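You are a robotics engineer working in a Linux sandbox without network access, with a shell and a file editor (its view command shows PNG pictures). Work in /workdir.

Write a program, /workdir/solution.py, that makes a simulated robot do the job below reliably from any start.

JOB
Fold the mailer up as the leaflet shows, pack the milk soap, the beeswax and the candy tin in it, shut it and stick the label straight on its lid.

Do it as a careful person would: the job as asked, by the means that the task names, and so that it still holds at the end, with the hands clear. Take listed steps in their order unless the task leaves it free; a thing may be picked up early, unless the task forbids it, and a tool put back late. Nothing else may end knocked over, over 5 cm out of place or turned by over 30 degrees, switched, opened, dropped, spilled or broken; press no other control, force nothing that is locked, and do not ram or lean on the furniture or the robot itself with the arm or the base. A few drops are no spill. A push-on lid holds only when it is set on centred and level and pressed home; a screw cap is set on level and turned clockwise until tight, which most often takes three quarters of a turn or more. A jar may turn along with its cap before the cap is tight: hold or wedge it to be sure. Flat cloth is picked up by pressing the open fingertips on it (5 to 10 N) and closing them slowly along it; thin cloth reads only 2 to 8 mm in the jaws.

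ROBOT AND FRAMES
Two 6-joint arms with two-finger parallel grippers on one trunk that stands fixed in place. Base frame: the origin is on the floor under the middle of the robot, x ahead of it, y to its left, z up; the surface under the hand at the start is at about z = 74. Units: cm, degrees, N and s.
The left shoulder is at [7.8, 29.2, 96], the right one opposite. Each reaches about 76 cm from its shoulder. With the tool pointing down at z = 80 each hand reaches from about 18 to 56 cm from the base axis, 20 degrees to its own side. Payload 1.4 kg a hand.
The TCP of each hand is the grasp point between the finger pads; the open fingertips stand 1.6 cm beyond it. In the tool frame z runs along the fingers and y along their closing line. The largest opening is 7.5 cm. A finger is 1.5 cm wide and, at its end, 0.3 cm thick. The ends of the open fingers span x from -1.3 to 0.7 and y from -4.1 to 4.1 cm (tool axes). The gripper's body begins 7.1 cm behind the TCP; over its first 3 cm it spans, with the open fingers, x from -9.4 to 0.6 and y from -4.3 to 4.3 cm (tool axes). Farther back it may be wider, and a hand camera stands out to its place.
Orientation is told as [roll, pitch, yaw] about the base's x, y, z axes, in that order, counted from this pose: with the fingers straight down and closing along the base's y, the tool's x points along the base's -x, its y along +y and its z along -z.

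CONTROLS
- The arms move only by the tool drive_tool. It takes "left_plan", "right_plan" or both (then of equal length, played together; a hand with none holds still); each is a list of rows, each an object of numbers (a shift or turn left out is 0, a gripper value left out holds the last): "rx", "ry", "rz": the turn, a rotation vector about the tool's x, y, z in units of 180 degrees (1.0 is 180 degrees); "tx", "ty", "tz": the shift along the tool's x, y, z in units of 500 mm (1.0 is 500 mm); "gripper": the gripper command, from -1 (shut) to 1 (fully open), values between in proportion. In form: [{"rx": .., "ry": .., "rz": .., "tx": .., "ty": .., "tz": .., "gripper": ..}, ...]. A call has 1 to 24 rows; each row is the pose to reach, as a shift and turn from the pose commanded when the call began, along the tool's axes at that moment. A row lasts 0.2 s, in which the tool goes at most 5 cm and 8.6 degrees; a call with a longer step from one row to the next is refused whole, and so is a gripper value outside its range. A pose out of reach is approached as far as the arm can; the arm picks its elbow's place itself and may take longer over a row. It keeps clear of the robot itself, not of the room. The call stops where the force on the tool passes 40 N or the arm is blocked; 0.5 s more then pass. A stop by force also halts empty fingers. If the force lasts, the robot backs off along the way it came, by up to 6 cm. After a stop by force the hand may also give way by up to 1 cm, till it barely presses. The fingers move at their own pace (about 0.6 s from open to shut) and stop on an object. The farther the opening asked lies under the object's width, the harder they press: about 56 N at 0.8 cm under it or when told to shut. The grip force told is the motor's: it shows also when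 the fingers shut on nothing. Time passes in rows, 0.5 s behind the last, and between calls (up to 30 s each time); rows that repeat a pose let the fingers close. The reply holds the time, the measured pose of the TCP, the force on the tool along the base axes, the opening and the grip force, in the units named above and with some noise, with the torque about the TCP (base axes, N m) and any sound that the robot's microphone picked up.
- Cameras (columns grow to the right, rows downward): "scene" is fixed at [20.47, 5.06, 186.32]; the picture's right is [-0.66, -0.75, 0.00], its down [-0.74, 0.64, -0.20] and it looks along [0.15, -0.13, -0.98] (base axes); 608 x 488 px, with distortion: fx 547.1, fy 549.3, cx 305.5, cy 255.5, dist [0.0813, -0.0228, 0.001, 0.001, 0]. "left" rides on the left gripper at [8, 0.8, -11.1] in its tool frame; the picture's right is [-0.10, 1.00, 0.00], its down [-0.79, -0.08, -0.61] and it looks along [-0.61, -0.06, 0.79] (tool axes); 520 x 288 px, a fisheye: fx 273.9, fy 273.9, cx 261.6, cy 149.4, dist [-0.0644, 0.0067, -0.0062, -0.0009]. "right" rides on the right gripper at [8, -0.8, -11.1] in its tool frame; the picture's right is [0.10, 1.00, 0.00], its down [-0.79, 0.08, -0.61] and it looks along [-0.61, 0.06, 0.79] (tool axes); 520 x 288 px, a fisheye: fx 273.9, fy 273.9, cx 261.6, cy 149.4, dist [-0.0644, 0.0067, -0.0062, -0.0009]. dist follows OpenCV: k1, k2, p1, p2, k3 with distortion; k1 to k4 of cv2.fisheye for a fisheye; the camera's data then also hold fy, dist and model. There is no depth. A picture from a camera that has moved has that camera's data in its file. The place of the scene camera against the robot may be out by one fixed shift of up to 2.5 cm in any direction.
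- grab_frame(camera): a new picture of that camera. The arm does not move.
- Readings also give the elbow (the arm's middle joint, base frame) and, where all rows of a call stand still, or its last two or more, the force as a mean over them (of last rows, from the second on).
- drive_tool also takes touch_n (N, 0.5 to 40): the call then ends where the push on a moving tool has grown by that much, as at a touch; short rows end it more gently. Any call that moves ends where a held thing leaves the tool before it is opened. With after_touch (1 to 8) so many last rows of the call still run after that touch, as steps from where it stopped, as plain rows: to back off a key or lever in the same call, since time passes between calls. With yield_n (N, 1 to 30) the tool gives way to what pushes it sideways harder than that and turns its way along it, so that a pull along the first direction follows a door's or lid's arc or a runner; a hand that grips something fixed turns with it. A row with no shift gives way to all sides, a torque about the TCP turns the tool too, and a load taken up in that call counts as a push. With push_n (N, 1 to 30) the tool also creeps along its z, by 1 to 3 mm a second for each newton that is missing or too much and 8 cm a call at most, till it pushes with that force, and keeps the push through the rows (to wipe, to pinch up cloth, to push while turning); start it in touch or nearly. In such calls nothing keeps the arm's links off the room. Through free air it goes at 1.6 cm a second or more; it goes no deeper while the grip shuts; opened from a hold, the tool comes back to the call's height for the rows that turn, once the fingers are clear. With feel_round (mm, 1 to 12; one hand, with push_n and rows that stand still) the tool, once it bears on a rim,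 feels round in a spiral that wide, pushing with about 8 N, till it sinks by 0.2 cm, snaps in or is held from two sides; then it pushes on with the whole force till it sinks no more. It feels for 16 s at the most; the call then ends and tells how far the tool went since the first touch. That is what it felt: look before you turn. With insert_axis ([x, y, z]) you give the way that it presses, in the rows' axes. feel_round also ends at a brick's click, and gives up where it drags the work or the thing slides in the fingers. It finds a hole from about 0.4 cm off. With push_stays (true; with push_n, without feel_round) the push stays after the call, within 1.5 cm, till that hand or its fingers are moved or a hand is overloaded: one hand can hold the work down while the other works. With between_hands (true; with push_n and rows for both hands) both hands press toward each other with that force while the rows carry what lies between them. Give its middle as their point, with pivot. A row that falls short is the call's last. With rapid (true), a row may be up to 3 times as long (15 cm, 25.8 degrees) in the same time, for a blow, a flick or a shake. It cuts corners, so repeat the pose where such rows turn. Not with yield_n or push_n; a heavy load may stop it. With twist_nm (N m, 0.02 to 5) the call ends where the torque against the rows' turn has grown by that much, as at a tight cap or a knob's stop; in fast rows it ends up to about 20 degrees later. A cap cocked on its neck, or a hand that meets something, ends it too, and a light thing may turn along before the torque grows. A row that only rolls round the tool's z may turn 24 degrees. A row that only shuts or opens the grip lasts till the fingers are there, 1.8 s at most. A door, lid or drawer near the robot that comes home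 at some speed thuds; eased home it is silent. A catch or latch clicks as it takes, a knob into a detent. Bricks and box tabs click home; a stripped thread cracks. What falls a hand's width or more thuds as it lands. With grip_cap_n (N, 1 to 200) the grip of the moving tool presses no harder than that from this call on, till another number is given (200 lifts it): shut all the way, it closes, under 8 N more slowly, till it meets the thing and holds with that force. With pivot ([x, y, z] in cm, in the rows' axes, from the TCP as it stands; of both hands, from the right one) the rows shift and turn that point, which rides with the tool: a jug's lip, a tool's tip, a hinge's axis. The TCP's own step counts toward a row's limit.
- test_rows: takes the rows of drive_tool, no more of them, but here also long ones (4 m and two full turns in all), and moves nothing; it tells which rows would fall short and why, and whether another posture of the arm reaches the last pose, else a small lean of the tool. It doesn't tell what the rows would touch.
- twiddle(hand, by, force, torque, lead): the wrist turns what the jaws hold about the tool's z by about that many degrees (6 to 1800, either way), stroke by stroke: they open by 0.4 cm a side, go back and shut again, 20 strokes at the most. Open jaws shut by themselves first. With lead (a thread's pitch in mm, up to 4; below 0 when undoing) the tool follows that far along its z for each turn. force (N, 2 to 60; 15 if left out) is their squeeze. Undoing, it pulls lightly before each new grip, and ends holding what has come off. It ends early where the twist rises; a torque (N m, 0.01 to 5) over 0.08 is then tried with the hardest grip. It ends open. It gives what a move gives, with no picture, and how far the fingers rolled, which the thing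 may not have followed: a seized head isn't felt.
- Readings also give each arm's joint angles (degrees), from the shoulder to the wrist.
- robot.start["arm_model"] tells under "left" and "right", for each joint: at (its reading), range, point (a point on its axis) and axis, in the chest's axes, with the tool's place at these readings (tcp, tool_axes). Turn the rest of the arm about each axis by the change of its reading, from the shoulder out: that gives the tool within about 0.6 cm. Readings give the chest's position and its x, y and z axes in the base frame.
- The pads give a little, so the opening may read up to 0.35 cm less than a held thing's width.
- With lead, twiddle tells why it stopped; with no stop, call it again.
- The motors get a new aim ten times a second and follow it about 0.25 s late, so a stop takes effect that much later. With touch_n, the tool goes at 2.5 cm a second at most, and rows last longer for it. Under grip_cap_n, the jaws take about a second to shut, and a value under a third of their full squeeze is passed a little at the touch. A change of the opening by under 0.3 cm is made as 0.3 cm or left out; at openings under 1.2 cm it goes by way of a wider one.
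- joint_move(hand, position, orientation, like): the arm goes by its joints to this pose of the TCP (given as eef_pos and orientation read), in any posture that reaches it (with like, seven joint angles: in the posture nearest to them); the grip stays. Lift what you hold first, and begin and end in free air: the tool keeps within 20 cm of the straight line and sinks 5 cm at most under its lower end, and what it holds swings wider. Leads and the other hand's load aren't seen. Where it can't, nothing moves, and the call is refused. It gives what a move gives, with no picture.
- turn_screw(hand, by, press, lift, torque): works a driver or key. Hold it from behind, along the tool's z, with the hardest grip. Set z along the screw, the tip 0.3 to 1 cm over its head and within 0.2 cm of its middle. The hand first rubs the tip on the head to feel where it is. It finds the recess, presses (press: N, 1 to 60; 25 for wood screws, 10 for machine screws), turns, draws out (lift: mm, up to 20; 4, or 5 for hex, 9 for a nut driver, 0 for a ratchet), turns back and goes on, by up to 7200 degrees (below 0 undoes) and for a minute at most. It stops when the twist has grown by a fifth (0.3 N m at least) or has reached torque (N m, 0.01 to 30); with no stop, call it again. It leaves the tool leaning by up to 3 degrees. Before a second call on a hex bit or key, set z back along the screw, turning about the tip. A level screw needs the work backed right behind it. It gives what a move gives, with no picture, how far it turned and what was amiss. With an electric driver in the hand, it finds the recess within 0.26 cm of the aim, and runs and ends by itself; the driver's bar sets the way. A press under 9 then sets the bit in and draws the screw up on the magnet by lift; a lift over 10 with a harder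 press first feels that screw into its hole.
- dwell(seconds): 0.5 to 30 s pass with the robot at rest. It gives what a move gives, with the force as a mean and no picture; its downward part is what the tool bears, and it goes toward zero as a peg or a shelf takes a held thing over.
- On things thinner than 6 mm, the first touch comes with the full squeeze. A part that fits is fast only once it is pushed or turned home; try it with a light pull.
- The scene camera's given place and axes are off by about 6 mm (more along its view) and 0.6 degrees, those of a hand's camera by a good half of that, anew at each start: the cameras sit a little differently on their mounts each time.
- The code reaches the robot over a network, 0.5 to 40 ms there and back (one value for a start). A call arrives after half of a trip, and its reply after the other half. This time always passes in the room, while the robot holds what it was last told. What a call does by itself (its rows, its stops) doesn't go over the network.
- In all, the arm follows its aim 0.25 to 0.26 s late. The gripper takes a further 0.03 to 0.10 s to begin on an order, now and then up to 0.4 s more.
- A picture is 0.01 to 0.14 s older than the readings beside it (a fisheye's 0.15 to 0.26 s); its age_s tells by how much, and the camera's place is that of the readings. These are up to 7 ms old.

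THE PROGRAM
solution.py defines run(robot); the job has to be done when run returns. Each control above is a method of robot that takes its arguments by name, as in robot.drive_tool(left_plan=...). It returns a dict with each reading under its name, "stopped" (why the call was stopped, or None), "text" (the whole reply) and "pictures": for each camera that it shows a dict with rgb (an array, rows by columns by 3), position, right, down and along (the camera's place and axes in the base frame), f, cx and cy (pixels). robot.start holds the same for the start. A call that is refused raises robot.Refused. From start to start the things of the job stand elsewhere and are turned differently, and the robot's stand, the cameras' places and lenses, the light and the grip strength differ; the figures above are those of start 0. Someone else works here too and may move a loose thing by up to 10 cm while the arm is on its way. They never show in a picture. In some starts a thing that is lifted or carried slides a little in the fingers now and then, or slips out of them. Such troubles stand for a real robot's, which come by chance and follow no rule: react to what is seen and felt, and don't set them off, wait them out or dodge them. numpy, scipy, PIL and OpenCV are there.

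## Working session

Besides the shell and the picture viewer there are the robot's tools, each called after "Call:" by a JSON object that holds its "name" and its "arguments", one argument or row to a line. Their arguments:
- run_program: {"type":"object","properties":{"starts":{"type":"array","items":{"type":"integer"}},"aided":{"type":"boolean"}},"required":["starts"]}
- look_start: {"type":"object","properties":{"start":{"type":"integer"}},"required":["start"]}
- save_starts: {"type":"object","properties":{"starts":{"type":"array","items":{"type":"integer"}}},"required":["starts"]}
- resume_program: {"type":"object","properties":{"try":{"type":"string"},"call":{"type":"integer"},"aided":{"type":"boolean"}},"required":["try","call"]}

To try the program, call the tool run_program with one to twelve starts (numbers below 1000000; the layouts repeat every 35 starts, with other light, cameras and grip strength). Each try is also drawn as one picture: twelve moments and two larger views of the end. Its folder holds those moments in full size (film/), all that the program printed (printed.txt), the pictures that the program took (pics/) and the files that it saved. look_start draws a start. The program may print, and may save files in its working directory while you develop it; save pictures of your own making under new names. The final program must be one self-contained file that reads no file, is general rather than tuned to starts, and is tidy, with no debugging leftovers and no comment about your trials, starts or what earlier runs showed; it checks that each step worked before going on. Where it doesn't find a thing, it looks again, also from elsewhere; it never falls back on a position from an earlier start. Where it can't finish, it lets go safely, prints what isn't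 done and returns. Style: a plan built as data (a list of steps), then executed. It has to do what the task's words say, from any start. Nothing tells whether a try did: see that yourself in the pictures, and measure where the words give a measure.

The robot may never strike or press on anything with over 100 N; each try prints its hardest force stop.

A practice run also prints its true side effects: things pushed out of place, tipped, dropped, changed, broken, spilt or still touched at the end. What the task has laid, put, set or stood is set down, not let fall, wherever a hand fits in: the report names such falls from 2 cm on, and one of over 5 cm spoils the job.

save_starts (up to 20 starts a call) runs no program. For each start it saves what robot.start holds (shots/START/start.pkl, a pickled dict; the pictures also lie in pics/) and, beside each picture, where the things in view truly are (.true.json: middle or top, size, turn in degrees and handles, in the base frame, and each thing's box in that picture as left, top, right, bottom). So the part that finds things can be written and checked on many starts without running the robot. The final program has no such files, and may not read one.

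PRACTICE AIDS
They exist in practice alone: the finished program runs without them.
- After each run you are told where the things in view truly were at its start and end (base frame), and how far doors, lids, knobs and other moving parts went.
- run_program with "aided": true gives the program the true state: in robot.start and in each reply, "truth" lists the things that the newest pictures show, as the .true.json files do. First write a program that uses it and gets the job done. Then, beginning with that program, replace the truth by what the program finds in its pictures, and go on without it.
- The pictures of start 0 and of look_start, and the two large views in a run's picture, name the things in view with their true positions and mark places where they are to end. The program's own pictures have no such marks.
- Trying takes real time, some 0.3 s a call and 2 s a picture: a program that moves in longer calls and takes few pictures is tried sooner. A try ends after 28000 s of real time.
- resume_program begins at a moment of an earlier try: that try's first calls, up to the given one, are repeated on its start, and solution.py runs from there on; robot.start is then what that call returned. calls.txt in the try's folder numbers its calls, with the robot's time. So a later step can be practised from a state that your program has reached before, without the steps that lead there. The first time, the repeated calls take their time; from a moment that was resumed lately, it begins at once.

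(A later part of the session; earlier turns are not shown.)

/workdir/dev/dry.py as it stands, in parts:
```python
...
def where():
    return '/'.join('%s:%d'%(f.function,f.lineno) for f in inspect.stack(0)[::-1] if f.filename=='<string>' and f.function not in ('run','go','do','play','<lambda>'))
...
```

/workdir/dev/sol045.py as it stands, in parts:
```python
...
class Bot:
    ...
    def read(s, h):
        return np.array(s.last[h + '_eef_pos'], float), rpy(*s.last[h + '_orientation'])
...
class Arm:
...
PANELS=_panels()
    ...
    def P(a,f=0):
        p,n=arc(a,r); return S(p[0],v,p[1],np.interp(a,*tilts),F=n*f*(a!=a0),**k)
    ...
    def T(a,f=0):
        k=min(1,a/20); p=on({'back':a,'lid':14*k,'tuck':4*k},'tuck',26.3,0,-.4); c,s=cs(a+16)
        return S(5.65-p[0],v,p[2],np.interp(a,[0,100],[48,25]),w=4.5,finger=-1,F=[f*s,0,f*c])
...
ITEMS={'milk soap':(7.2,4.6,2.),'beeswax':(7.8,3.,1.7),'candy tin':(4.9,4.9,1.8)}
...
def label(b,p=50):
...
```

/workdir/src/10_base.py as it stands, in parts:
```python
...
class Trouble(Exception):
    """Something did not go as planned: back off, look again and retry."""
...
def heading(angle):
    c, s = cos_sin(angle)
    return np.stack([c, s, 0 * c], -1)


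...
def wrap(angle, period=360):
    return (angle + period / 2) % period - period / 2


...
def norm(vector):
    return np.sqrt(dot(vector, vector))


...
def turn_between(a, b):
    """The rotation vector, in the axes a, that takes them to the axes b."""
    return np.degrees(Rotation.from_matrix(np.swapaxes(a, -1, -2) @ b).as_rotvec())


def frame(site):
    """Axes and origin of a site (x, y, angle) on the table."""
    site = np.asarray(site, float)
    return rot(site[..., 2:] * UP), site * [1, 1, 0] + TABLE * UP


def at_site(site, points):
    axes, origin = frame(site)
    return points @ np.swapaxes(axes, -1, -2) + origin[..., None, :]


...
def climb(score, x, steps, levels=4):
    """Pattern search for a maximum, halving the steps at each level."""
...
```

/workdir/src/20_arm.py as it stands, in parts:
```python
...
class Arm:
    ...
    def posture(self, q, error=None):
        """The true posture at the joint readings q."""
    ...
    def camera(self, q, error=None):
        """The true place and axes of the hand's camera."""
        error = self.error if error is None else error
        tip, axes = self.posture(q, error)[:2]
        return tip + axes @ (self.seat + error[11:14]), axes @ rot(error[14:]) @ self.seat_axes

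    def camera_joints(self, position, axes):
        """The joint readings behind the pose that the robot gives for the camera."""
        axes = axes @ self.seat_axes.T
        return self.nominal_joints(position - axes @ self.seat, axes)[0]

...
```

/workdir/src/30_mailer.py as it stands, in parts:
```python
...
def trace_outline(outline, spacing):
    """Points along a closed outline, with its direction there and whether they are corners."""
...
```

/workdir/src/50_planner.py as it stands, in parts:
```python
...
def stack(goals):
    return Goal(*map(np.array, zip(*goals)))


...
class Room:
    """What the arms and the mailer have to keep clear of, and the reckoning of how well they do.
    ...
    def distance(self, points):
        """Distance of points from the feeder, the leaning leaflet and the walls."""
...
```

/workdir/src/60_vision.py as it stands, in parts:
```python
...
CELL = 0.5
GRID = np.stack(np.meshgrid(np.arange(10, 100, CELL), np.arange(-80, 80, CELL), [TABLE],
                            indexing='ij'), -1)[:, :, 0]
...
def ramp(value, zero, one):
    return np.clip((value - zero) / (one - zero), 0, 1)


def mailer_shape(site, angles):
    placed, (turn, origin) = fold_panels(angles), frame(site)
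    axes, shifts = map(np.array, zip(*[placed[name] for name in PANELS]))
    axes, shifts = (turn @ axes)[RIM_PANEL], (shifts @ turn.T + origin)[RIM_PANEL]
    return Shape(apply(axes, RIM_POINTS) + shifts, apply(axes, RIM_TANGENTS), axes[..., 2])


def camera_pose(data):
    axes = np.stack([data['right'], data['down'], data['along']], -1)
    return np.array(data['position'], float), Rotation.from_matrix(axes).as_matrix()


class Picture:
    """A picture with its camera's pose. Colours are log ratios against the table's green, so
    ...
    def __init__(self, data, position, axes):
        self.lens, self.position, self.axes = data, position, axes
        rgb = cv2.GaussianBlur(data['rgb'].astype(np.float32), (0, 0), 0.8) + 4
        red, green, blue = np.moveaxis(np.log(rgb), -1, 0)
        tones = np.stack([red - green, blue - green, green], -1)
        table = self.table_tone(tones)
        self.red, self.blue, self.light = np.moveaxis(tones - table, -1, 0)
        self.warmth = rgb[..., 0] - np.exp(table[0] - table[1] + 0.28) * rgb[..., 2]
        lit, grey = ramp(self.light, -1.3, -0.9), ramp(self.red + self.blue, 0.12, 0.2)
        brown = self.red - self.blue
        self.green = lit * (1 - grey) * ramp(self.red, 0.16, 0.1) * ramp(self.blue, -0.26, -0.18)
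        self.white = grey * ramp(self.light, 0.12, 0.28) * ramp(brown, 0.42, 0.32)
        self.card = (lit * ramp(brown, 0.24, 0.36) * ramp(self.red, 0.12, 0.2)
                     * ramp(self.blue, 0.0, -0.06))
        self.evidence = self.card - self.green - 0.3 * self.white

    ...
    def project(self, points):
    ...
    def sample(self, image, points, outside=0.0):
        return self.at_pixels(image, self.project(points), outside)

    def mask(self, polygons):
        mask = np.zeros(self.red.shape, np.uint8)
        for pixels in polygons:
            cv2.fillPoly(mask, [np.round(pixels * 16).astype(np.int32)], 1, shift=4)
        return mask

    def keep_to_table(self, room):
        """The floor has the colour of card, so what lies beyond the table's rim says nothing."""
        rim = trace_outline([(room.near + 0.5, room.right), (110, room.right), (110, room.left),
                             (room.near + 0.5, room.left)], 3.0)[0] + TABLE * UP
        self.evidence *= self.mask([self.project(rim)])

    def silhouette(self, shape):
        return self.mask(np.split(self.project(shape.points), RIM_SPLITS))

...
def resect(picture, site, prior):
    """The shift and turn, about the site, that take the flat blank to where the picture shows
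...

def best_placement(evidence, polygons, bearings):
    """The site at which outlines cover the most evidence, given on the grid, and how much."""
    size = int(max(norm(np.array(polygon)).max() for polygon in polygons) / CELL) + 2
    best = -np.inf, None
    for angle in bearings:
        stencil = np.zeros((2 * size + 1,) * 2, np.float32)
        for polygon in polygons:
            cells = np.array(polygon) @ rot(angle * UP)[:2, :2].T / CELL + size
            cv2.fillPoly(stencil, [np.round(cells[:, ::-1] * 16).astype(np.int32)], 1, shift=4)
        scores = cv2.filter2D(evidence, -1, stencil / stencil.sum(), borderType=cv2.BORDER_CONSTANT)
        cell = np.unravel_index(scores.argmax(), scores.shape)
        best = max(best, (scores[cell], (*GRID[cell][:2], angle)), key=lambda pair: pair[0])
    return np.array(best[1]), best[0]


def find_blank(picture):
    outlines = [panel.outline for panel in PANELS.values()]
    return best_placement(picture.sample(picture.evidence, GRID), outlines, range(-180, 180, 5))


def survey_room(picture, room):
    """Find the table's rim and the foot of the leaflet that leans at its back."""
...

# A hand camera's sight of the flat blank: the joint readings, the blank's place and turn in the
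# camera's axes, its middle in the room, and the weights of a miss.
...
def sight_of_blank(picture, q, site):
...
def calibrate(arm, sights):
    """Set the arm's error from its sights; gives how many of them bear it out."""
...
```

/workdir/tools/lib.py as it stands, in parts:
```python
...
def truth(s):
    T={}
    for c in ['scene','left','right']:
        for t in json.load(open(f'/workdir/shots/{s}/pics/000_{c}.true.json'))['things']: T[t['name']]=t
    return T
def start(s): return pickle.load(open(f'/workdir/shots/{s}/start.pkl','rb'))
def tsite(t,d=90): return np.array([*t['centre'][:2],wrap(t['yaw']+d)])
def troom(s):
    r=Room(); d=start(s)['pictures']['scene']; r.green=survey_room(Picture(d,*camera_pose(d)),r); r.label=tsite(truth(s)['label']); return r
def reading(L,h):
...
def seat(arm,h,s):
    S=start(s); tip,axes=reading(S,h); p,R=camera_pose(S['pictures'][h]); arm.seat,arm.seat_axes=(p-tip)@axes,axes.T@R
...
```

```bash
cd /workdir; cat > /tmp/c2.py <<'EOF'
exec(open('/workdir/tools/lib.py').read())
o=[]
for s in range(35):
    d=start(s)['pictures']['scene']; P=Picture(d,*camera_pose(d)); r=Room(); survey_room(P,r); P.keep_to_table(r); site,_=find_blank(P)
    m=(cv2.erode(P.silhouette(mailer_shape(site,FLAT)),None,iterations=4)>0)&(P.light>-.3)&(P.red-P.blue>.25)
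    o.append(np.r_[np.percentile((P.red-P.blue)[m],[3,50]),np.percentile((P.blue)[m],[50,97]),np.median((P.red+P.blue)[m])])
o=np.array(o); print(o.min(0),o.mean(0),o.max(0))
for s in (27,2):
    m,am,log=pickle.load(open(f'/workdir/runs/006_start{s}/log.pkl','rb')); r=troom(s)
    d=log[0][2]; P=Picture(d,*camera_pose(d)); P.keep_to_table(r); site,sc=find_blank(P); x,info,n=resect(P,site,[5,5,2.5,.5,.5,10]); site=site+x[[0,1,5]]
    h='right'; arm=r.arms[h]; seat(arm,h,s); S=[]; Ls=[]
    for hh,L,d in log[1:]:
        if hh!=h: continue
        q=arm.camera_joints(*camera_pose(d)); P=Picture(d,*arm.camera(q)); P.keep_to_table(r); si=sight_of_blank(P,q,site)
        if si: S.append(si); calibrate(arm,S); Ls.append((L,d))
    for si,(L,d) in zip(S,Ls):
        def miss(dq):
            p,A=arm.camera(si.q+dq); return si.weights@np.r_[p+A@si.place-si.centre,turn_between(np.eye(3),A@si.turn)]
        dq=fit(miss,[3]*6)[0]; Po=arm.posture(si.q); com=Po.tip+Po.axes@[-3,0,-13]; tq=dot(np.cross(Po.spindles,com-Po.pivots),-UP)
        print(s,si.q.round(),'chi %4.1f'%norm(miss(0)),'dq',dq.round(1),'grav',tq[3:].round(1),L['right_contact_force'],L['stopped'])
EOF
python3 /tmp/c2.py
```

```text
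[ 0.38  0.46 -0.26 -0.22  0.06] [ 0.47  0.55 -0.21 -0.15  0.12] [ 0.56  0.66 -0.14 -0.1   0.18]
27 [-38.   5. 100.  75.  90. -38.] chi  1.7 dq [ 0.9 -0.3  0.9 -0.8 -0.   0.8] grav [-0.6 -0.8  0. ] [-0.8, 0.6, 0.2] None
27 [36. 47. 74. 50. 71. 14.] chi  1.7 dq [ 0.2 -0.2  0.3 -0.3  0.   0. ] grav [ 1.1  2.  -0.5] [0.6, -0.2, 0.9] None
27 [43. 47. 67. 64. 90. 96.] chi  1.5 dq [-0.1 -0.   0.  -0.2  0.   0.1] grav [ 1.3  1.3 -0.1] [-2.1, -1.8, -1.2] None
27 [43. 38. 69. 68. 93. 22.] chi  1.1 dq [-0.  -0.2  0.4 -0.3 -0.   0.1] grav [ 0.4  0.3 -0. ] [0.4, 1.0, -0.5] None
27 [34. 64. 45. 52. 66.  6.] chi  3.6 dq [ 0.2 -0.3  0.3  0.5  0.4  0.5] grav [ 3.3  2.1 -0.6] [2.8, 1.6, 0.5] None
27 [ 54.  35.  86.  34.  85. -43.] chi  1.0 dq [ 0.   0.   0.2 -0.3  0.1  0.2] grav [ 4.8 -0.4  0.3] [0.7, 1.8, 0.2] None
27 [ 50.  55.  44.  75.  74. -45.] chi  1.0 dq [ 0.2 -0.1  0.1 -0.1  0.3  0.2] grav [ 0.7  0.5 -0.2] [0.3, 1.0, 0.4] None
27 [ 45.  29. 123. -11.  68. -93.] chi  1.6 dq [ 0.2  0.1 -0.2 -0.1  0.1  0.2] grav [8.4 0.4 0.9] [0.2, 1.0, 1.1] None
27 [ 47.  36.  75.  49.  78. -52.] chi  2.0 dq [ 0.2 -0.2  0.3 -0.3 -0.1  0. ] grav [4.1 0.1 0.2] [-1.7, -1.2, 0.0] None
27 [ 51.  28. 107.  14.  80. -24.] chi  1.8 dq [-0.5  0.1 -0.2  0.3 -0.4 -0.4] grav [5.7 0.3 0.1] [1.3, 1.6, -0.9] None
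27 [34. 72. 30. 80. 81. 17.] chi 32.5 dq [ 0.1 -0.2 -3.8 -0.2 -0.   0.1] grav [-1.   1.3 -0.2] [4.6, 2.4, -1.0] None
27 [17. 34. 97. 33. 54. 11.] chi 19.8 dq [ 0.3 -0.2  2.4 -0.4  0.2  0.4] grav [ 2.4  3.1 -0.9] [-2.2, -0.4, -2.4] None
27 [ 43.  22. 102.  40.  84.  70.] chi  0.7 dq [-0.   0.  -0.1  0.  -0.   0. ] grav [ 3.6  1.7 -0.5] [0.2, -0.3, -1.0] None
27 [48. 52. 57. 60. 86. 80.] chi  2.4 dq [-0.2 -0.2  0.4 -0.3 -0.1 -0.5] grav [ 3.   1.6 -0.4] [-3.4, -3.8, -0.6] None
27 [ 54.  60.  53.  61. 110.  14.] chi  1.5 dq [-0.1  0.  -0.   0.1 -0.1  0.1] grav [ 0.6 -1.4  0.4] [1.1, 2.3, -0.9] None
27 [52. 51. 66. 48. 87. 24.] chi  1.8 dq [ 0.2 -0.1  0.2 -0.   0.2  0. ] grav [ 2.7  0.8 -0.2] [3.0, 3.1, -0.4] None
27 [37. 56. 48. 69. 86. 34.] chi  0.7 dq [-0.1 -0.3  0.7 -0.5 -0.1 -0.1] grav [ 1.1  1.2 -0.2] [-3.0, -1.5, -1.0] None
2 [-38.   5. 100.  75.  90. -38.] chi  1.0 dq [ 0.2 -0.4  0.1  0.   0.1  0.2] grav [-0.6 -0.8  0. ] [-0.4, 1.1, -0.5] None
2 [30. 48. 83. 35. 81. 99.] chi  2.7 dq [ 0.3 -0.1  0.1  0.1  0.2 -0.2] grav [ 3.8  2.1 -0.3] [2.4, 0.1, -0.3] None
2 [23. 47. 65. 54. 63. 50.] chi  1.7 dq [ 0.2 -0.1  0.3 -0.3  0.1  0.2] grav [ 2.2  3.2 -0.7] [-2.7, -0.9, 0.5] None
2 [24. 39. 73. 55. 62. 22.] chi  1.7 dq [-0.2 -0.1  0.6 -0.6 -0.1 -0.1] grav [ 1.8  2.9 -0.7] [2.2, -0.2, -0.1] None
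2 [36. 61. 39. 72. 91. 45.] chi  1.0 dq [-0.  -0.3  0.6 -0.3 -0.1  0. ] grav [ 1.   0.9 -0.1] [-2.2, -2.2, -0.2] None
2 [43. 53. 63. 44. 96. 51.] chi  2.3 dq [ 0.1  0.2 -0.3  0.4 -0.2  0.1] grav [ 3.9  0.5 -0.3] [2.0, 1.0, -0.9] None
2 [45. 61. 48. 75. 87. 84.] chi  1.5 dq [-0.2  0.   0.  -0.1 -0.  -0.4] grav [-0.6  1.6  0. ] [0.1, -0.5, -0.2] None
2 [26. 41. 92. 31. 47. 23.] chi  1.8 dq [ 0.2 -0.1  0.1 -0.1  0.3  0.1] grav [ 2.   3.8 -1. ] [0.9, 0.4, 0.2] None
2 [25. 75. 22. 80. 54. -1.] chi 31.0 dq [ 0.1 -1.  -1.9 -1.4 -0.3 -0.2] grav [-0.3  3.1 -0.8] [1.2, 1.3, 0.2] None
2 [ 25.  36. 113.  -0.  64.  67.] chi  1.5 dq [-0.   0.1 -0.1 -0.1  0.1  0.1] grav [ 5.9  2.9 -0.9] [1.6, 0.0, -0.3] None
2 [38. 30. 95. 28. 70. 30.] chi  1.2 dq [-0.2 -0.1  0.1 -0.  -0.1 -0. ] grav [ 4.7  2.2 -0.7] [-0.2, -0.3, -0.8] None
2 [ 23.  37.  72.  60.  66. -18.] chi  0.4 dq [-0.   0.   0.1 -0.1 -0.1 -0.1] grav [ 1.3  1.7 -0.5] [-3.0, -1.8, -1.5] None
2 [29. 32. 85. 45. 54. -7.] chi  0.6 dq [ 0.1 -0.1 -0.1  0.2  0.2  0.1] grav [ 2.7  2.8 -0.7] [3.1, 1.5, 1.0] None
2 [32. 46. 66. 48. 80. 49.] chi  0.9 dq [-0.1 -0.2  0.4 -0.2 -0.1 -0. ] grav [ 3.7  1.8 -0.5] [-2.6, -1.9, -0.5] None
2 [ 35.  65.  37.  78.  91. 112.] chi  1.0 dq [-0.1 -0.3  0.8 -0.5 -0.1 -0.1] grav [ 0.9  1.2 -0. ] [1.0, -0.3, 0.6] None
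2 [41. 42. 70. 56. 82. 99.] chi  2.2 dq [-0.2 -0.  -0.  -0.1 -0.1  0.2] grav [ 3.2  2.  -0.3] [0.0, 0.1, -0.5] None
2 [49. 48. 58. 58. 93. 69.] chi  1.1 dq [-0.1 -0.  -0.1  0.1 -0.2 -0. ] grav [ 3.5  1.  -0.4] [-0.7, -1.9, 0.0] None
```

```bash
cd /workdir; python3 - <<'EOF'
p='src/60_vision.py'; s=open(p).read()
old=s[s.index("        self.white = grey"):s.index("        self.evidence = self.card")]
new="""        self.white = grey * ramp(self.light, 0.08, 0.2) * ramp(self.blue, -0.13, -0.07)
        self.card = lit * ramp(brown, 0.28, 0.38) * ramp(self.blue, -0.04, -0.1)
"""
s=s.replace(old,new)
s=s.replace('''def best_placement(''','''def seat_scene_camera(picture, site):
    """The blank's site, and the pose of the fixed camera set right by the blank's known size.
    What this camera then shows is the room's frame; the arms are calibrated to it."""
    x, _, agreeing = resect(picture, site, [5, 5, 2.5, 0.4, 0.4, 10])
    site = site + x[[0, 1, 5]]
    centre, back = frame(site)[1], rot(np.r_[x[3:5], 0]).T
    return site, (back @ (picture.position - centre - x[2] * UP) + centre, back @ picture.axes), agreeing


def best_placement(''')
open(p,'w').write(s)
EOF
cat >> tools/lib.py <<'EOF'
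def scene(s):
    d=start(s)['pictures']['scene']; P=Picture(d,*camera_pose(d)); r=Room(); survey_room(P,r); P.keep_to_table(r)
    site,pose,n=seat_scene_camera(P,find_blank(P)[0]); P=Picture(d,*pose); r.green=survey_room(P,r); P.keep_to_table(r); T=tsite(truth(s)['mailer'])
    def tog(t):
        p=(np.r_[t[:2],74]-frame(T)[1])@frame(T)[0]; return np.r_[at_site(site,p[None])[0,:2],t[2]+wrap(site[2]-T[2])]
    return P,r,site,tog
EOF
cat > /tmp/i.py <<'EOF'
exec(open('/workdir/tools/lib.py').read())
O={k:[] for k in ITEMS}; ims=[]; lf=[]
for s in range(35):
    P,r,site,tog=scene(s); T=truth(s); lf.append(round(r.leaflet[0]-r.near)); row=[]
    for k,it in ITEMS.items():
        if k not in T: row.append(np.zeros((54,54,3),np.uint8)); continue
        t=tog(tsite(T[k],0)); g=np.stack(np.meshgrid(np.arange(-27,27)*.2,np.arange(-27,27)*.2,[it.height],indexing='ij'),-1)[:,:,0]
        W=at_site(t,g.reshape(-1,3)).reshape(54,54,3); row.append(P.sample(P.lens['rgb'],W)[...,::-1].astype(np.uint8))
        f=np.stack([P.sample(c,W) for c in (P.red,P.blue,P.light)],-1); m=(norm(g[...,:2])<2) if k=='candy tin' else (abs(g[...,0])<it.length/2-.4)&(abs(g[...,1])<it.width/2-.4)&(abs(g[...,0])>it.length/2-1.1)
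        ring=np.median(f[norm(g[...,:2])>5.2][:,2])
        if np.median(f[m][:,2])>-.8 and abs(ring)<.4: O[k].append(np.r_[np.median(f[m],0),ring,np.median(f[m][:,2])-ring])
    ims.append(np.vstack(row))
    if s==0: print({k:(T[k]['size'],T[k]['yaw']) for k in (*ITEMS,'label')})
print(lf)
for k,o in O.items(): print(k,len(o),'\n',np.percentile(o,[0,10,50,90,100],axis=0))
cv2.imwrite('/workdir/dev/v.jpg',cv2.resize(np.vstack([np.hstack(ims[:17]),np.hstack(ims[17:34])]),None,fx=2,fy=2),[1,88])
EOF
python3 /tmp/i.py
```

```text
{'milk soap': ([7.2, 4.6, 2.0], 151.0), 'candy tin': ([4.9, 4.9, 1.8], -42.0), 'beeswax': ([7.8, 3.0, 1.7], 33.0), 'label': ([6.0, 9.0, 0.0], -114.0)}
[46, 47, 48, 46, 48, 55, 49, 46, 49, 48, 47, 47, 47, 48, 47, 45, 47, 46, 48, 45, 48, 47, 48, 47, 47, 46, 54, 45, 49, 49, 47, 47, 48, 48, 48]
milk soap 31 
 [[-0.07 -0.07 -0.53 -0.13 -0.7 ]
 [-0.04 -0.04 -0.35 -0.04 -0.28]
 [ 0.01  0.01  0.52  0.04  0.48]
 [ 0.19  0.09  0.69  0.19  0.65]
 [ 0.2   0.13  0.71  0.28  0.7 ]]
candy tin 31 
 [[ 0.35 -0.12 -0.67 -0.2  -0.71]
 [ 0.75 -0.1  -0.52 -0.02 -0.64]
 [ 1.1  -0.07 -0.42  0.07 -0.5 ]
 [ 1.27  0.07 -0.03  0.2  -0.02]
 [ 1.34  0.14  0.3   0.29  0.3 ]]
beeswax 34 
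 [[ 0.14 -0.99 -0.67 -0.38 -0.29]
 [ 0.23 -0.89  0.4  -0.16  0.37]
 [ 0.27 -0.74  0.57  0.05  0.5 ]
 [ 0.33 -0.58  0.69  0.18  0.6 ]
 [ 0.34  0.16  0.73  0.28  0.72]]
```

View /workdir/dev/v.jpg

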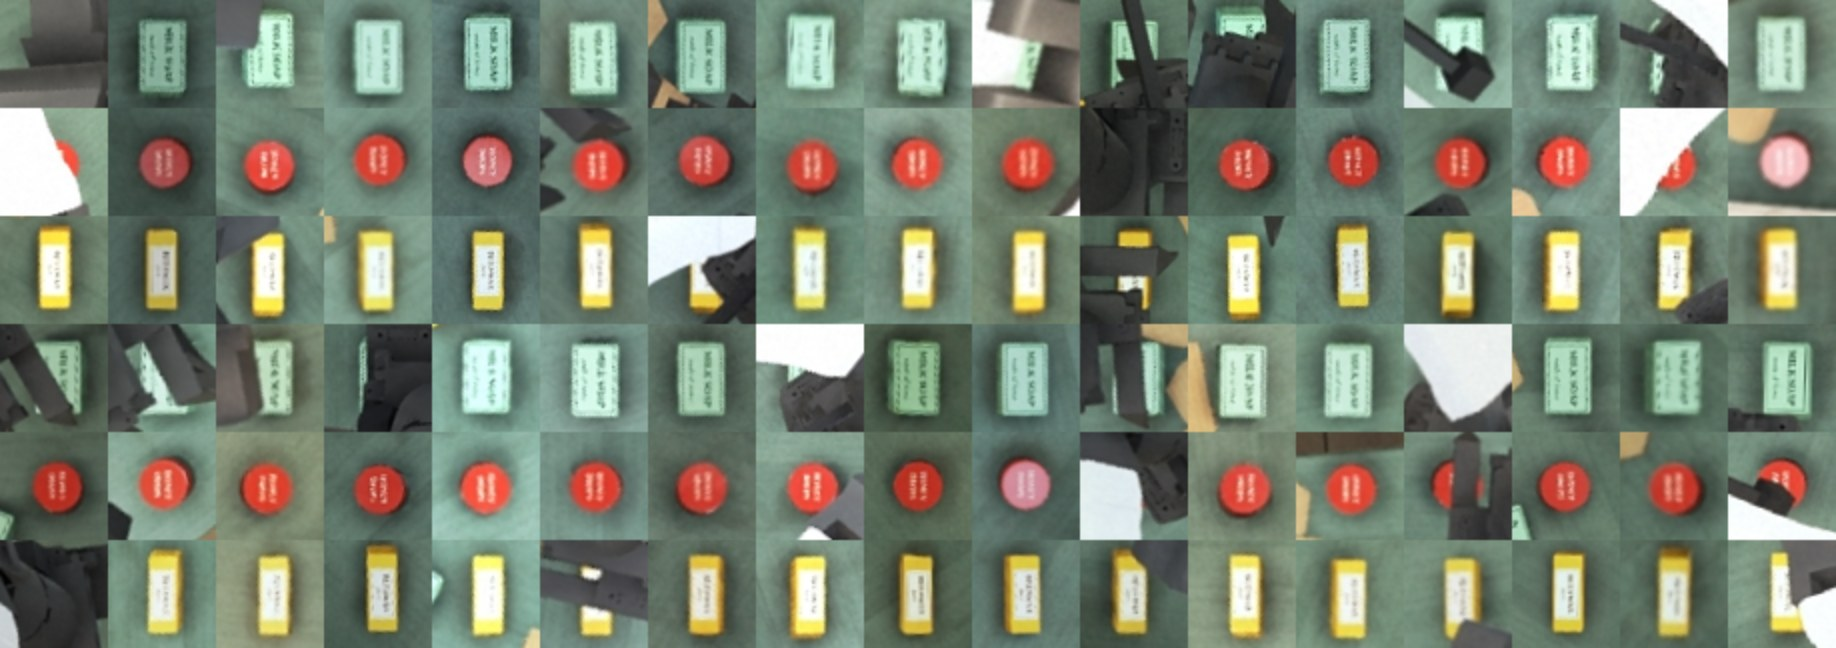

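```bash
cd /workdir; python3 - <<'EOF'
p='src/60_vision.py'; s=open(p).read()
old=s[s.index("def best_placement("):s.index("# A hand camera's sight")]
new='''def best_placement(evidence, outlines, bearings, margin=0.0):
    """The site at which outlines cover the most evidence, given on the grid, and its mean there
    less that in a margin round them."""
    size = int((max(norm(np.array(outline)).max() for outline in outlines) + margin) / CELL) + 2
    best = -np.inf, None
    for angle in bearings:
        inside = np.zeros((2 * size + 1,) * 2, np.float32)
        for outline in outlines:
            cells = np.array(outline) @ rot(angle * UP)[:2, :2].T / CELL + size
            cv2.fillPoly(inside, [np.round(cells[:, ::-1] * 16).astype(np.int32)], 1, shift=4)
        around = cv2.dilate(inside, None, iterations=int(margin / CELL)) - inside
        stencil = inside / inside.sum() - around / max(around.sum(), 1)
        scores = cv2.filter2D(evidence, -1, stencil, borderType=cv2.BORDER_CONSTANT)
        cell = np.unravel_index(scores.argmax(), scores.shape)
        best = max(best, (scores[cell], (*GRID[cell][:2], angle)), key=lambda pair: pair[0])
    return np.array(best[1]), best[0]


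def find_blank(picture):
    outlines = [panel.outline for panel in PANELS.values()]
    return best_placement(picture.sample(picture.evidence, GRID), outlines, range(-180, 180, 5))


def find_table(picture, room):
    green = ndimage.binary_opening(picture.sample(picture.green, GRID) > 0.5, np.ones((3, 3)))
    rows, columns = (np.flatnonzero(green.sum(axis) * CELL > 8) for axis in (1, 0))
    if not (len(rows) and len(columns)):
        raise Trouble('the table is not in view')
    room.near, (room.right, room.left) = GRID[rows[0], 0, 0], GRID[0, columns[[0, -1]], 1]


def find_leaflet(picture, room, blank):
    """The leaflet is the largest pale patch at the back of the table; fit a line to its foot."""
    covered = cv2.dilate(picture.silhouette(mailer_shape(blank, FLAT)), None, iterations=4)
    pale = picture.sample((1 - picture.green) * (picture.light > 0) * (1 - covered), GRID) > 0.5
    pale &= (abs(GRID[..., 0] - room.near - 49) < 11) & (abs(GRID[..., 1]) < 45)
    patches, count = ndimage.label(ndimage.binary_opening(pale, np.ones((2, 5))))
    if count:
        patch = patches == 1 + np.bincount(patches.ravel())[1:].argmax()
        x, y = np.where(patch, GRID[..., 0], np.inf).min(0), GRID[0, :, 1]
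        x, y = x[x < x.min() + 8] - CELL / 2, y[x < x.min() + 8]
        line = fit(lambda k: np.median(x) + k[0] + k[1] * (y - y.mean()) - x, [5, 1], 0.4)[0]
        room.leaflet = np.array([np.median(x) + line[0], y.mean(), line[1]])


def footprint(length, width):
    """The outline of a thing that is round where length and width are the same."""
    if length == width:
        return heading(np.arange(0, 360, 20.0))[:, :2] * length / 2
    return np.array([(1, 1), (1, -1), (-1, -1), (-1, 1)]) * [length / 2, width / 2]


def fit_face(evidences, outline, heights, site):
    """Refine the site of a thing by its outline at these heights in (picture, evidence) pairs."""
    rim = trace_outline(outline, 1.5)[0]
    points = np.concatenate([rim + height * UP for height in heights])

    def score(site):
        total = 0.0
        for picture, evidence in evidences:
            hull = cv2.convexHull(picture.project(at_site(site, points)).astype(np.float32))
            total += np.sum(evidence, where=picture.mask([hull[:, 0]]) > 0)
        return total

    return climb(score, site, [0.8, 0.8, 8], 5)[0]


def item_colour(picture, name, table_light):
    red, blue = picture.red, picture.blue
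    if name == 'candy tin':
        return ramp(red + blue, 0.42, 0.52) * ramp(red, 0.28, 0.38) * ramp(picture.light, -1.8, -1.4)
    if name == 'beeswax':
        return ramp(blue, -0.36, -0.46) * ramp(red + blue, 0, -0.1)
    return picture.green * ramp(picture.light - table_light, 0.12, 0.25)


def find_item(picture, name, where):
    """The site of an item within the cells `where` of the grid, or None."""
    item = ITEMS[name]
    top, outline = GRID + item.height * UP, footprint(item.length, item.width)
    light = picture.sample(picture.light * picture.green, top)
    background = cv2.medianBlur(np.uint8(np.clip(128 + 100 * light, 0, 255)), 35) / 100 - 1.28
    colour = picture.sample(item_colour(picture, name, -np.inf), top) * where
    if name == 'milk soap':
        colour *= ramp(light - background, 0.12, 0.25)
    else:
        colour = cv2.morphologyEx(colour, cv2.MORPH_CLOSE, np.ones((9, 9), np.uint8))
    bearings = [0] if item.length == item.width else range(-90, 90, 10)
    site, score = best_placement(colour, [outline], bearings, 1.0)
    if score < 0.35:
        return None
    cell = np.unravel_index(norm(GRID[..., :2] - site[:2]).argmin(), where.shape)
    own = item_colour(picture, name, background[cell])
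    evidence = 2 * own - np.maximum(own, picture.green + picture.card)
    heights = [item.height] if name == 'milk soap' else [0.3, item.height]
    return fit_face([(picture, evidence)], outline, heights, site)


def find_label(picture, where):
    """The site of the label on its dark feeder, its x pointing from the free end to the feeder."""
    top, outline = GRID + FEEDER_SIZE[2] * UP, footprint(*LABEL_SIZE)
    white = cv2.morphologyEx(picture.sample(picture.white, top), cv2.MORPH_CLOSE, np.ones((4, 4)))
    dark = picture.sample(ramp(picture.light, -0.3, -0.6), top)
    beside_dark = cv2.blur(dark, (25, 25)) > 0.12
    site, score = best_placement(white * (where & beside_dark), [outline], range(-90, 90, 10), 1.5)
    if score < 0.45:
        return None
    evidence = 2 * ramp(picture.light, -0.1, 0.3) * (1 - picture.green) - 1
    site = fit_face([(picture, evidence)], outline, [FEEDER_SIZE[2]], site)
    ends = at_site(site, np.array([[(k * 7, y, FEEDER_SIZE[2]) for y in range(-4, 5)]
                                   for k in (1, -1)]))
    ahead, behind = picture.sample(picture.light, ends).mean(1)
    return site if ahead < behind else site + [0, 0, 180]


'''
s=s.replace(old,new); open(p,'w').write(s)
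p='tools/lib.py'; s=open(p).read()
s=s.replace("r.green=survey_room(Picture(d,*camera_pose(d)),r);","P=Picture(d,*camera_pose(d)); find_table(P,r); find_leaflet(P,r,tsite(truth(s)['mailer']));").replace("survey_room(P,r); P.keep_to_table(r)\n","find_table(P,r); P.keep_to_table(r)\n").replace("r.green=survey_room(P,r);","find_table(P,r); find_leaflet(P,r,site);")
open(p,'w').write(s)
EOF
cat > /tmp/i.py <<'EOF'
exec(open('/workdir/tools/lib.py').read())
for s in range(35):
    P,r,site,tog=scene(s); T=truth(s); t0=time.time(); o='%2d leaf %s'%(s,(r.leaflet-[r.near,0,0]).round(1)); where=(GRID[...,0]>r.near)&(GRID[...,0]<r.near+50)&(GRID[...,1]>r.right)&(GRID[...,1]<r.left)
    for k in (*ITEMS,'label'):
        f=find_label(P,where&(r.distance(GRID)>2)) if k=='label' else find_item(P,k,where)
        if f is None or k not in T: o+=' | %-16s'%('-' if f is None else '?'); continue
        e=f-tog(tsite(T[k],90*(k=='label'))); o+=' | %5.1f %5.1f %4.0f'%(e[0],e[1],0 if 'tin' in k else wrap(e[2],360 if k=='label' else 180))
    print(o,'%.1fs'%(time.time()-t0))
EOF
python3 /tmp/i.py
```

```text
 0 leaf [ 45.7 -15.    0.1] | -13.1  19.7   14 | -                |   0.0   0.2   -3 |   0.0   0.0    1 0.2s
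 1 leaf [ 47.3 -12.5  -0. ] |  -0.2   0.1   -1 |   0.1   0.2    0 |  -0.0  -0.2    0 |  -3.0   5.9   88 0.3s
 2 leaf [47.5 -3.2 -0. ] |  -0.5  -0.2    2 |  -0.1   0.1    0 |  -0.4   0.1    0 |   0.3   0.1    0 0.2s
 3 leaf [ 45.8 -17.8   0. ] |   0.1  -0.4    6 |   0.2  -0.1    0 |  -0.1  -0.1   -2 |  -0.0   0.2   -1 0.2s
 4 leaf [47.6  1.5  0. ] |  -0.0   0.1    0 |  -0.0   0.1    0 |  -0.0  -0.0    0 |  -1.2   1.6  128 0.3s
 5 leaf [45.7 11.   0. ] |  -0.3  -0.1    2 |  -0.3   0.4    0 |  -0.3  -0.1   -2 |   0.3   0.2    1 0.2s
 6 leaf [48.8 -6.8 -0. ] |   0.3   0.0    0 |   0.2  -0.1    0 | -                |  -0.3   0.1   -2 0.2s
 7 leaf [45.9 -1.  -0.1] |  -0.1  -0.1    1 |  -0.1  -0.1    0 | -                |  -0.1   0.2    1 0.2s
 8 leaf [48.4 -6.5  0. ] |  -0.1  -0.2   -1 |   0.2   0.0    0 | -                |   0.0  -0.1   -2 0.3s
 9 leaf [ 47.7 -10.5   0. ] |  -8.1  28.2  -47 |   0.2  -0.1    0 |   0.2  -0.0   -1 |  -0.3  -0.0   -1 0.3s
10 leaf [ 46.6 -14.   -0. ] | -13.5   5.8  -61 | -                |   0.1  -0.0    3 |  -0.3   0.1   -0 0.2s
11 leaf [46.7 -5.   0.1] | -25.8  -1.5   17 |   0.2   0.2    0 |  -0.2  -0.1    0 |   0.1   0.1   -1 0.2s
12 leaf [46.5 11.2 -0. ] |  -0.5   0.1   -2 |  -0.2  -0.0    0 |  -0.3  -0.1   -0 |   0.2   0.2   -0 0.2s
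13 leaf [47.9 -4.5  0. ] |  26.9  -8.2  -39 |   0.2   0.0    0 | -                |  -0.1   0.0   -0 0.2s
14 leaf [46.6  5.8  0. ] |  -0.3  -0.4   -1 |  -0.1   0.0    0 |  -0.3  -0.1    0 |   0.2   0.1    0 0.2s
15 leaf [ 44.5 -13.    0.2] | -14.1  25.3   78 |   0.3   0.0    0 |  -0.2  -0.2   -2 |  10.5  71.6   -3 0.2s
16 leaf [46.9  8.8  0. ] |   0.0  -0.2   -2 |  -0.1   0.2    0 |  -0.1   0.1    1 |   0.3   0.3    2 0.2s
17 leaf [45.6 -9.5  0.1] | -20.1   4.6   84 |   0.1  -0.2    0 | -                |  -0.0   0.1   -1 0.2s
18 leaf [48.2 -1.   0. ] | -13.1  21.5  -76 |   0.2   0.1    0 |   0.0  -0.3   -1 |   0.2   1.0   22 0.3s
19 leaf [45.2  1.2 -0. ] | -16.6   7.2   16 |   0.0  -0.3    0 | -                |  -0.1   0.1    1 0.2s
20 leaf [48.4 -3.5 -0. ] | -16.6   3.2    3 |  -0.1   0.3    0 |  -0.3   0.1    1 |   0.2   0.1    0 0.2s
21 leaf [47.1 -5.   0. ] |   0.0  -0.0   -3 |   0.2  -0.1    0 | -                |  -0.0  -0.1   -1 0.2s
22 leaf [ 47.6 -12.3   0.1] |  -0.1  -0.0   -1 |   0.0  -0.0    0 | -                |  -6.3  48.7   74 0.2s
23 leaf [46.6  4.2  0.1] |  -0.1  -0.2    1 |   0.1   0.1    0 |  -0.0  -0.2   -1 |  -0.2   0.3   -1 0.2s
24 leaf [ 46.8 -10.2  -0. ] |  -3.8  23.0   48 |   0.2  -0.0    0 |  -0.2   0.1    0 |   0.2   0.2   -1 0.2s
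25 leaf [ 46.3 -10.2  -0. ] |  -0.3  -0.2   -2 |   0.1   0.1    0 |  -0.1  -0.2    1 |  -0.1   0.1    2 0.2s
26 leaf [45.7 -5.8  0.1] |  -0.1   0.1    2 |  -0.0   0.0    0 |  -0.5  -0.1   -2 |   0.0   0.2    0 0.2s
27 leaf [45.4  7.5 -0. ] | -15.5  19.7   82 | -                |   0.0  -0.5   -1 |  -0.2   0.1   -3 0.2s
28 leaf [48.8 -9.8  0. ] |   0.2   0.1    1 |   0.4  -0.0    0 |   0.3  -0.2    2 |  -0.2   0.0   -0 0.2s
29 leaf [ 48.3 -15.   -0. ] |   0.3  -0.1    4 |   0.2   0.0    0 |   0.1  -0.4   -0 |  -0.2  -0.2   -1 0.2s
30 leaf [ 47.2 -13.5   0. ] | -                |   0.1  -0.0    0 | -                |   0.2   0.3   -0 0.2s
31 leaf [ 47.  -13.5  -0. ] |  -0.3   0.1    0 |  -0.0   0.0    0 |  -0.2   0.1    0 |   0.2   0.0    2 0.2s
32 leaf [47.9  6.8 -0.1] |   0.3   0.0   -2 |   0.3  -0.1    0 |   0.2  -0.2   -3 |   1.9 -18.4  117 0.2s
33 leaf [48.   1.8 -0. ] |   0.0  -0.4   -1 |   0.2  -0.1    0 | -                |  -0.2   0.1    1 0.3s
34 leaf [47.8  5.8  0. ] |  -0.1   0.1    3 |  -0.0  -0.0    0 |  -0.0  -0.1    5 |   0.0   0.2    1 0.2s
```

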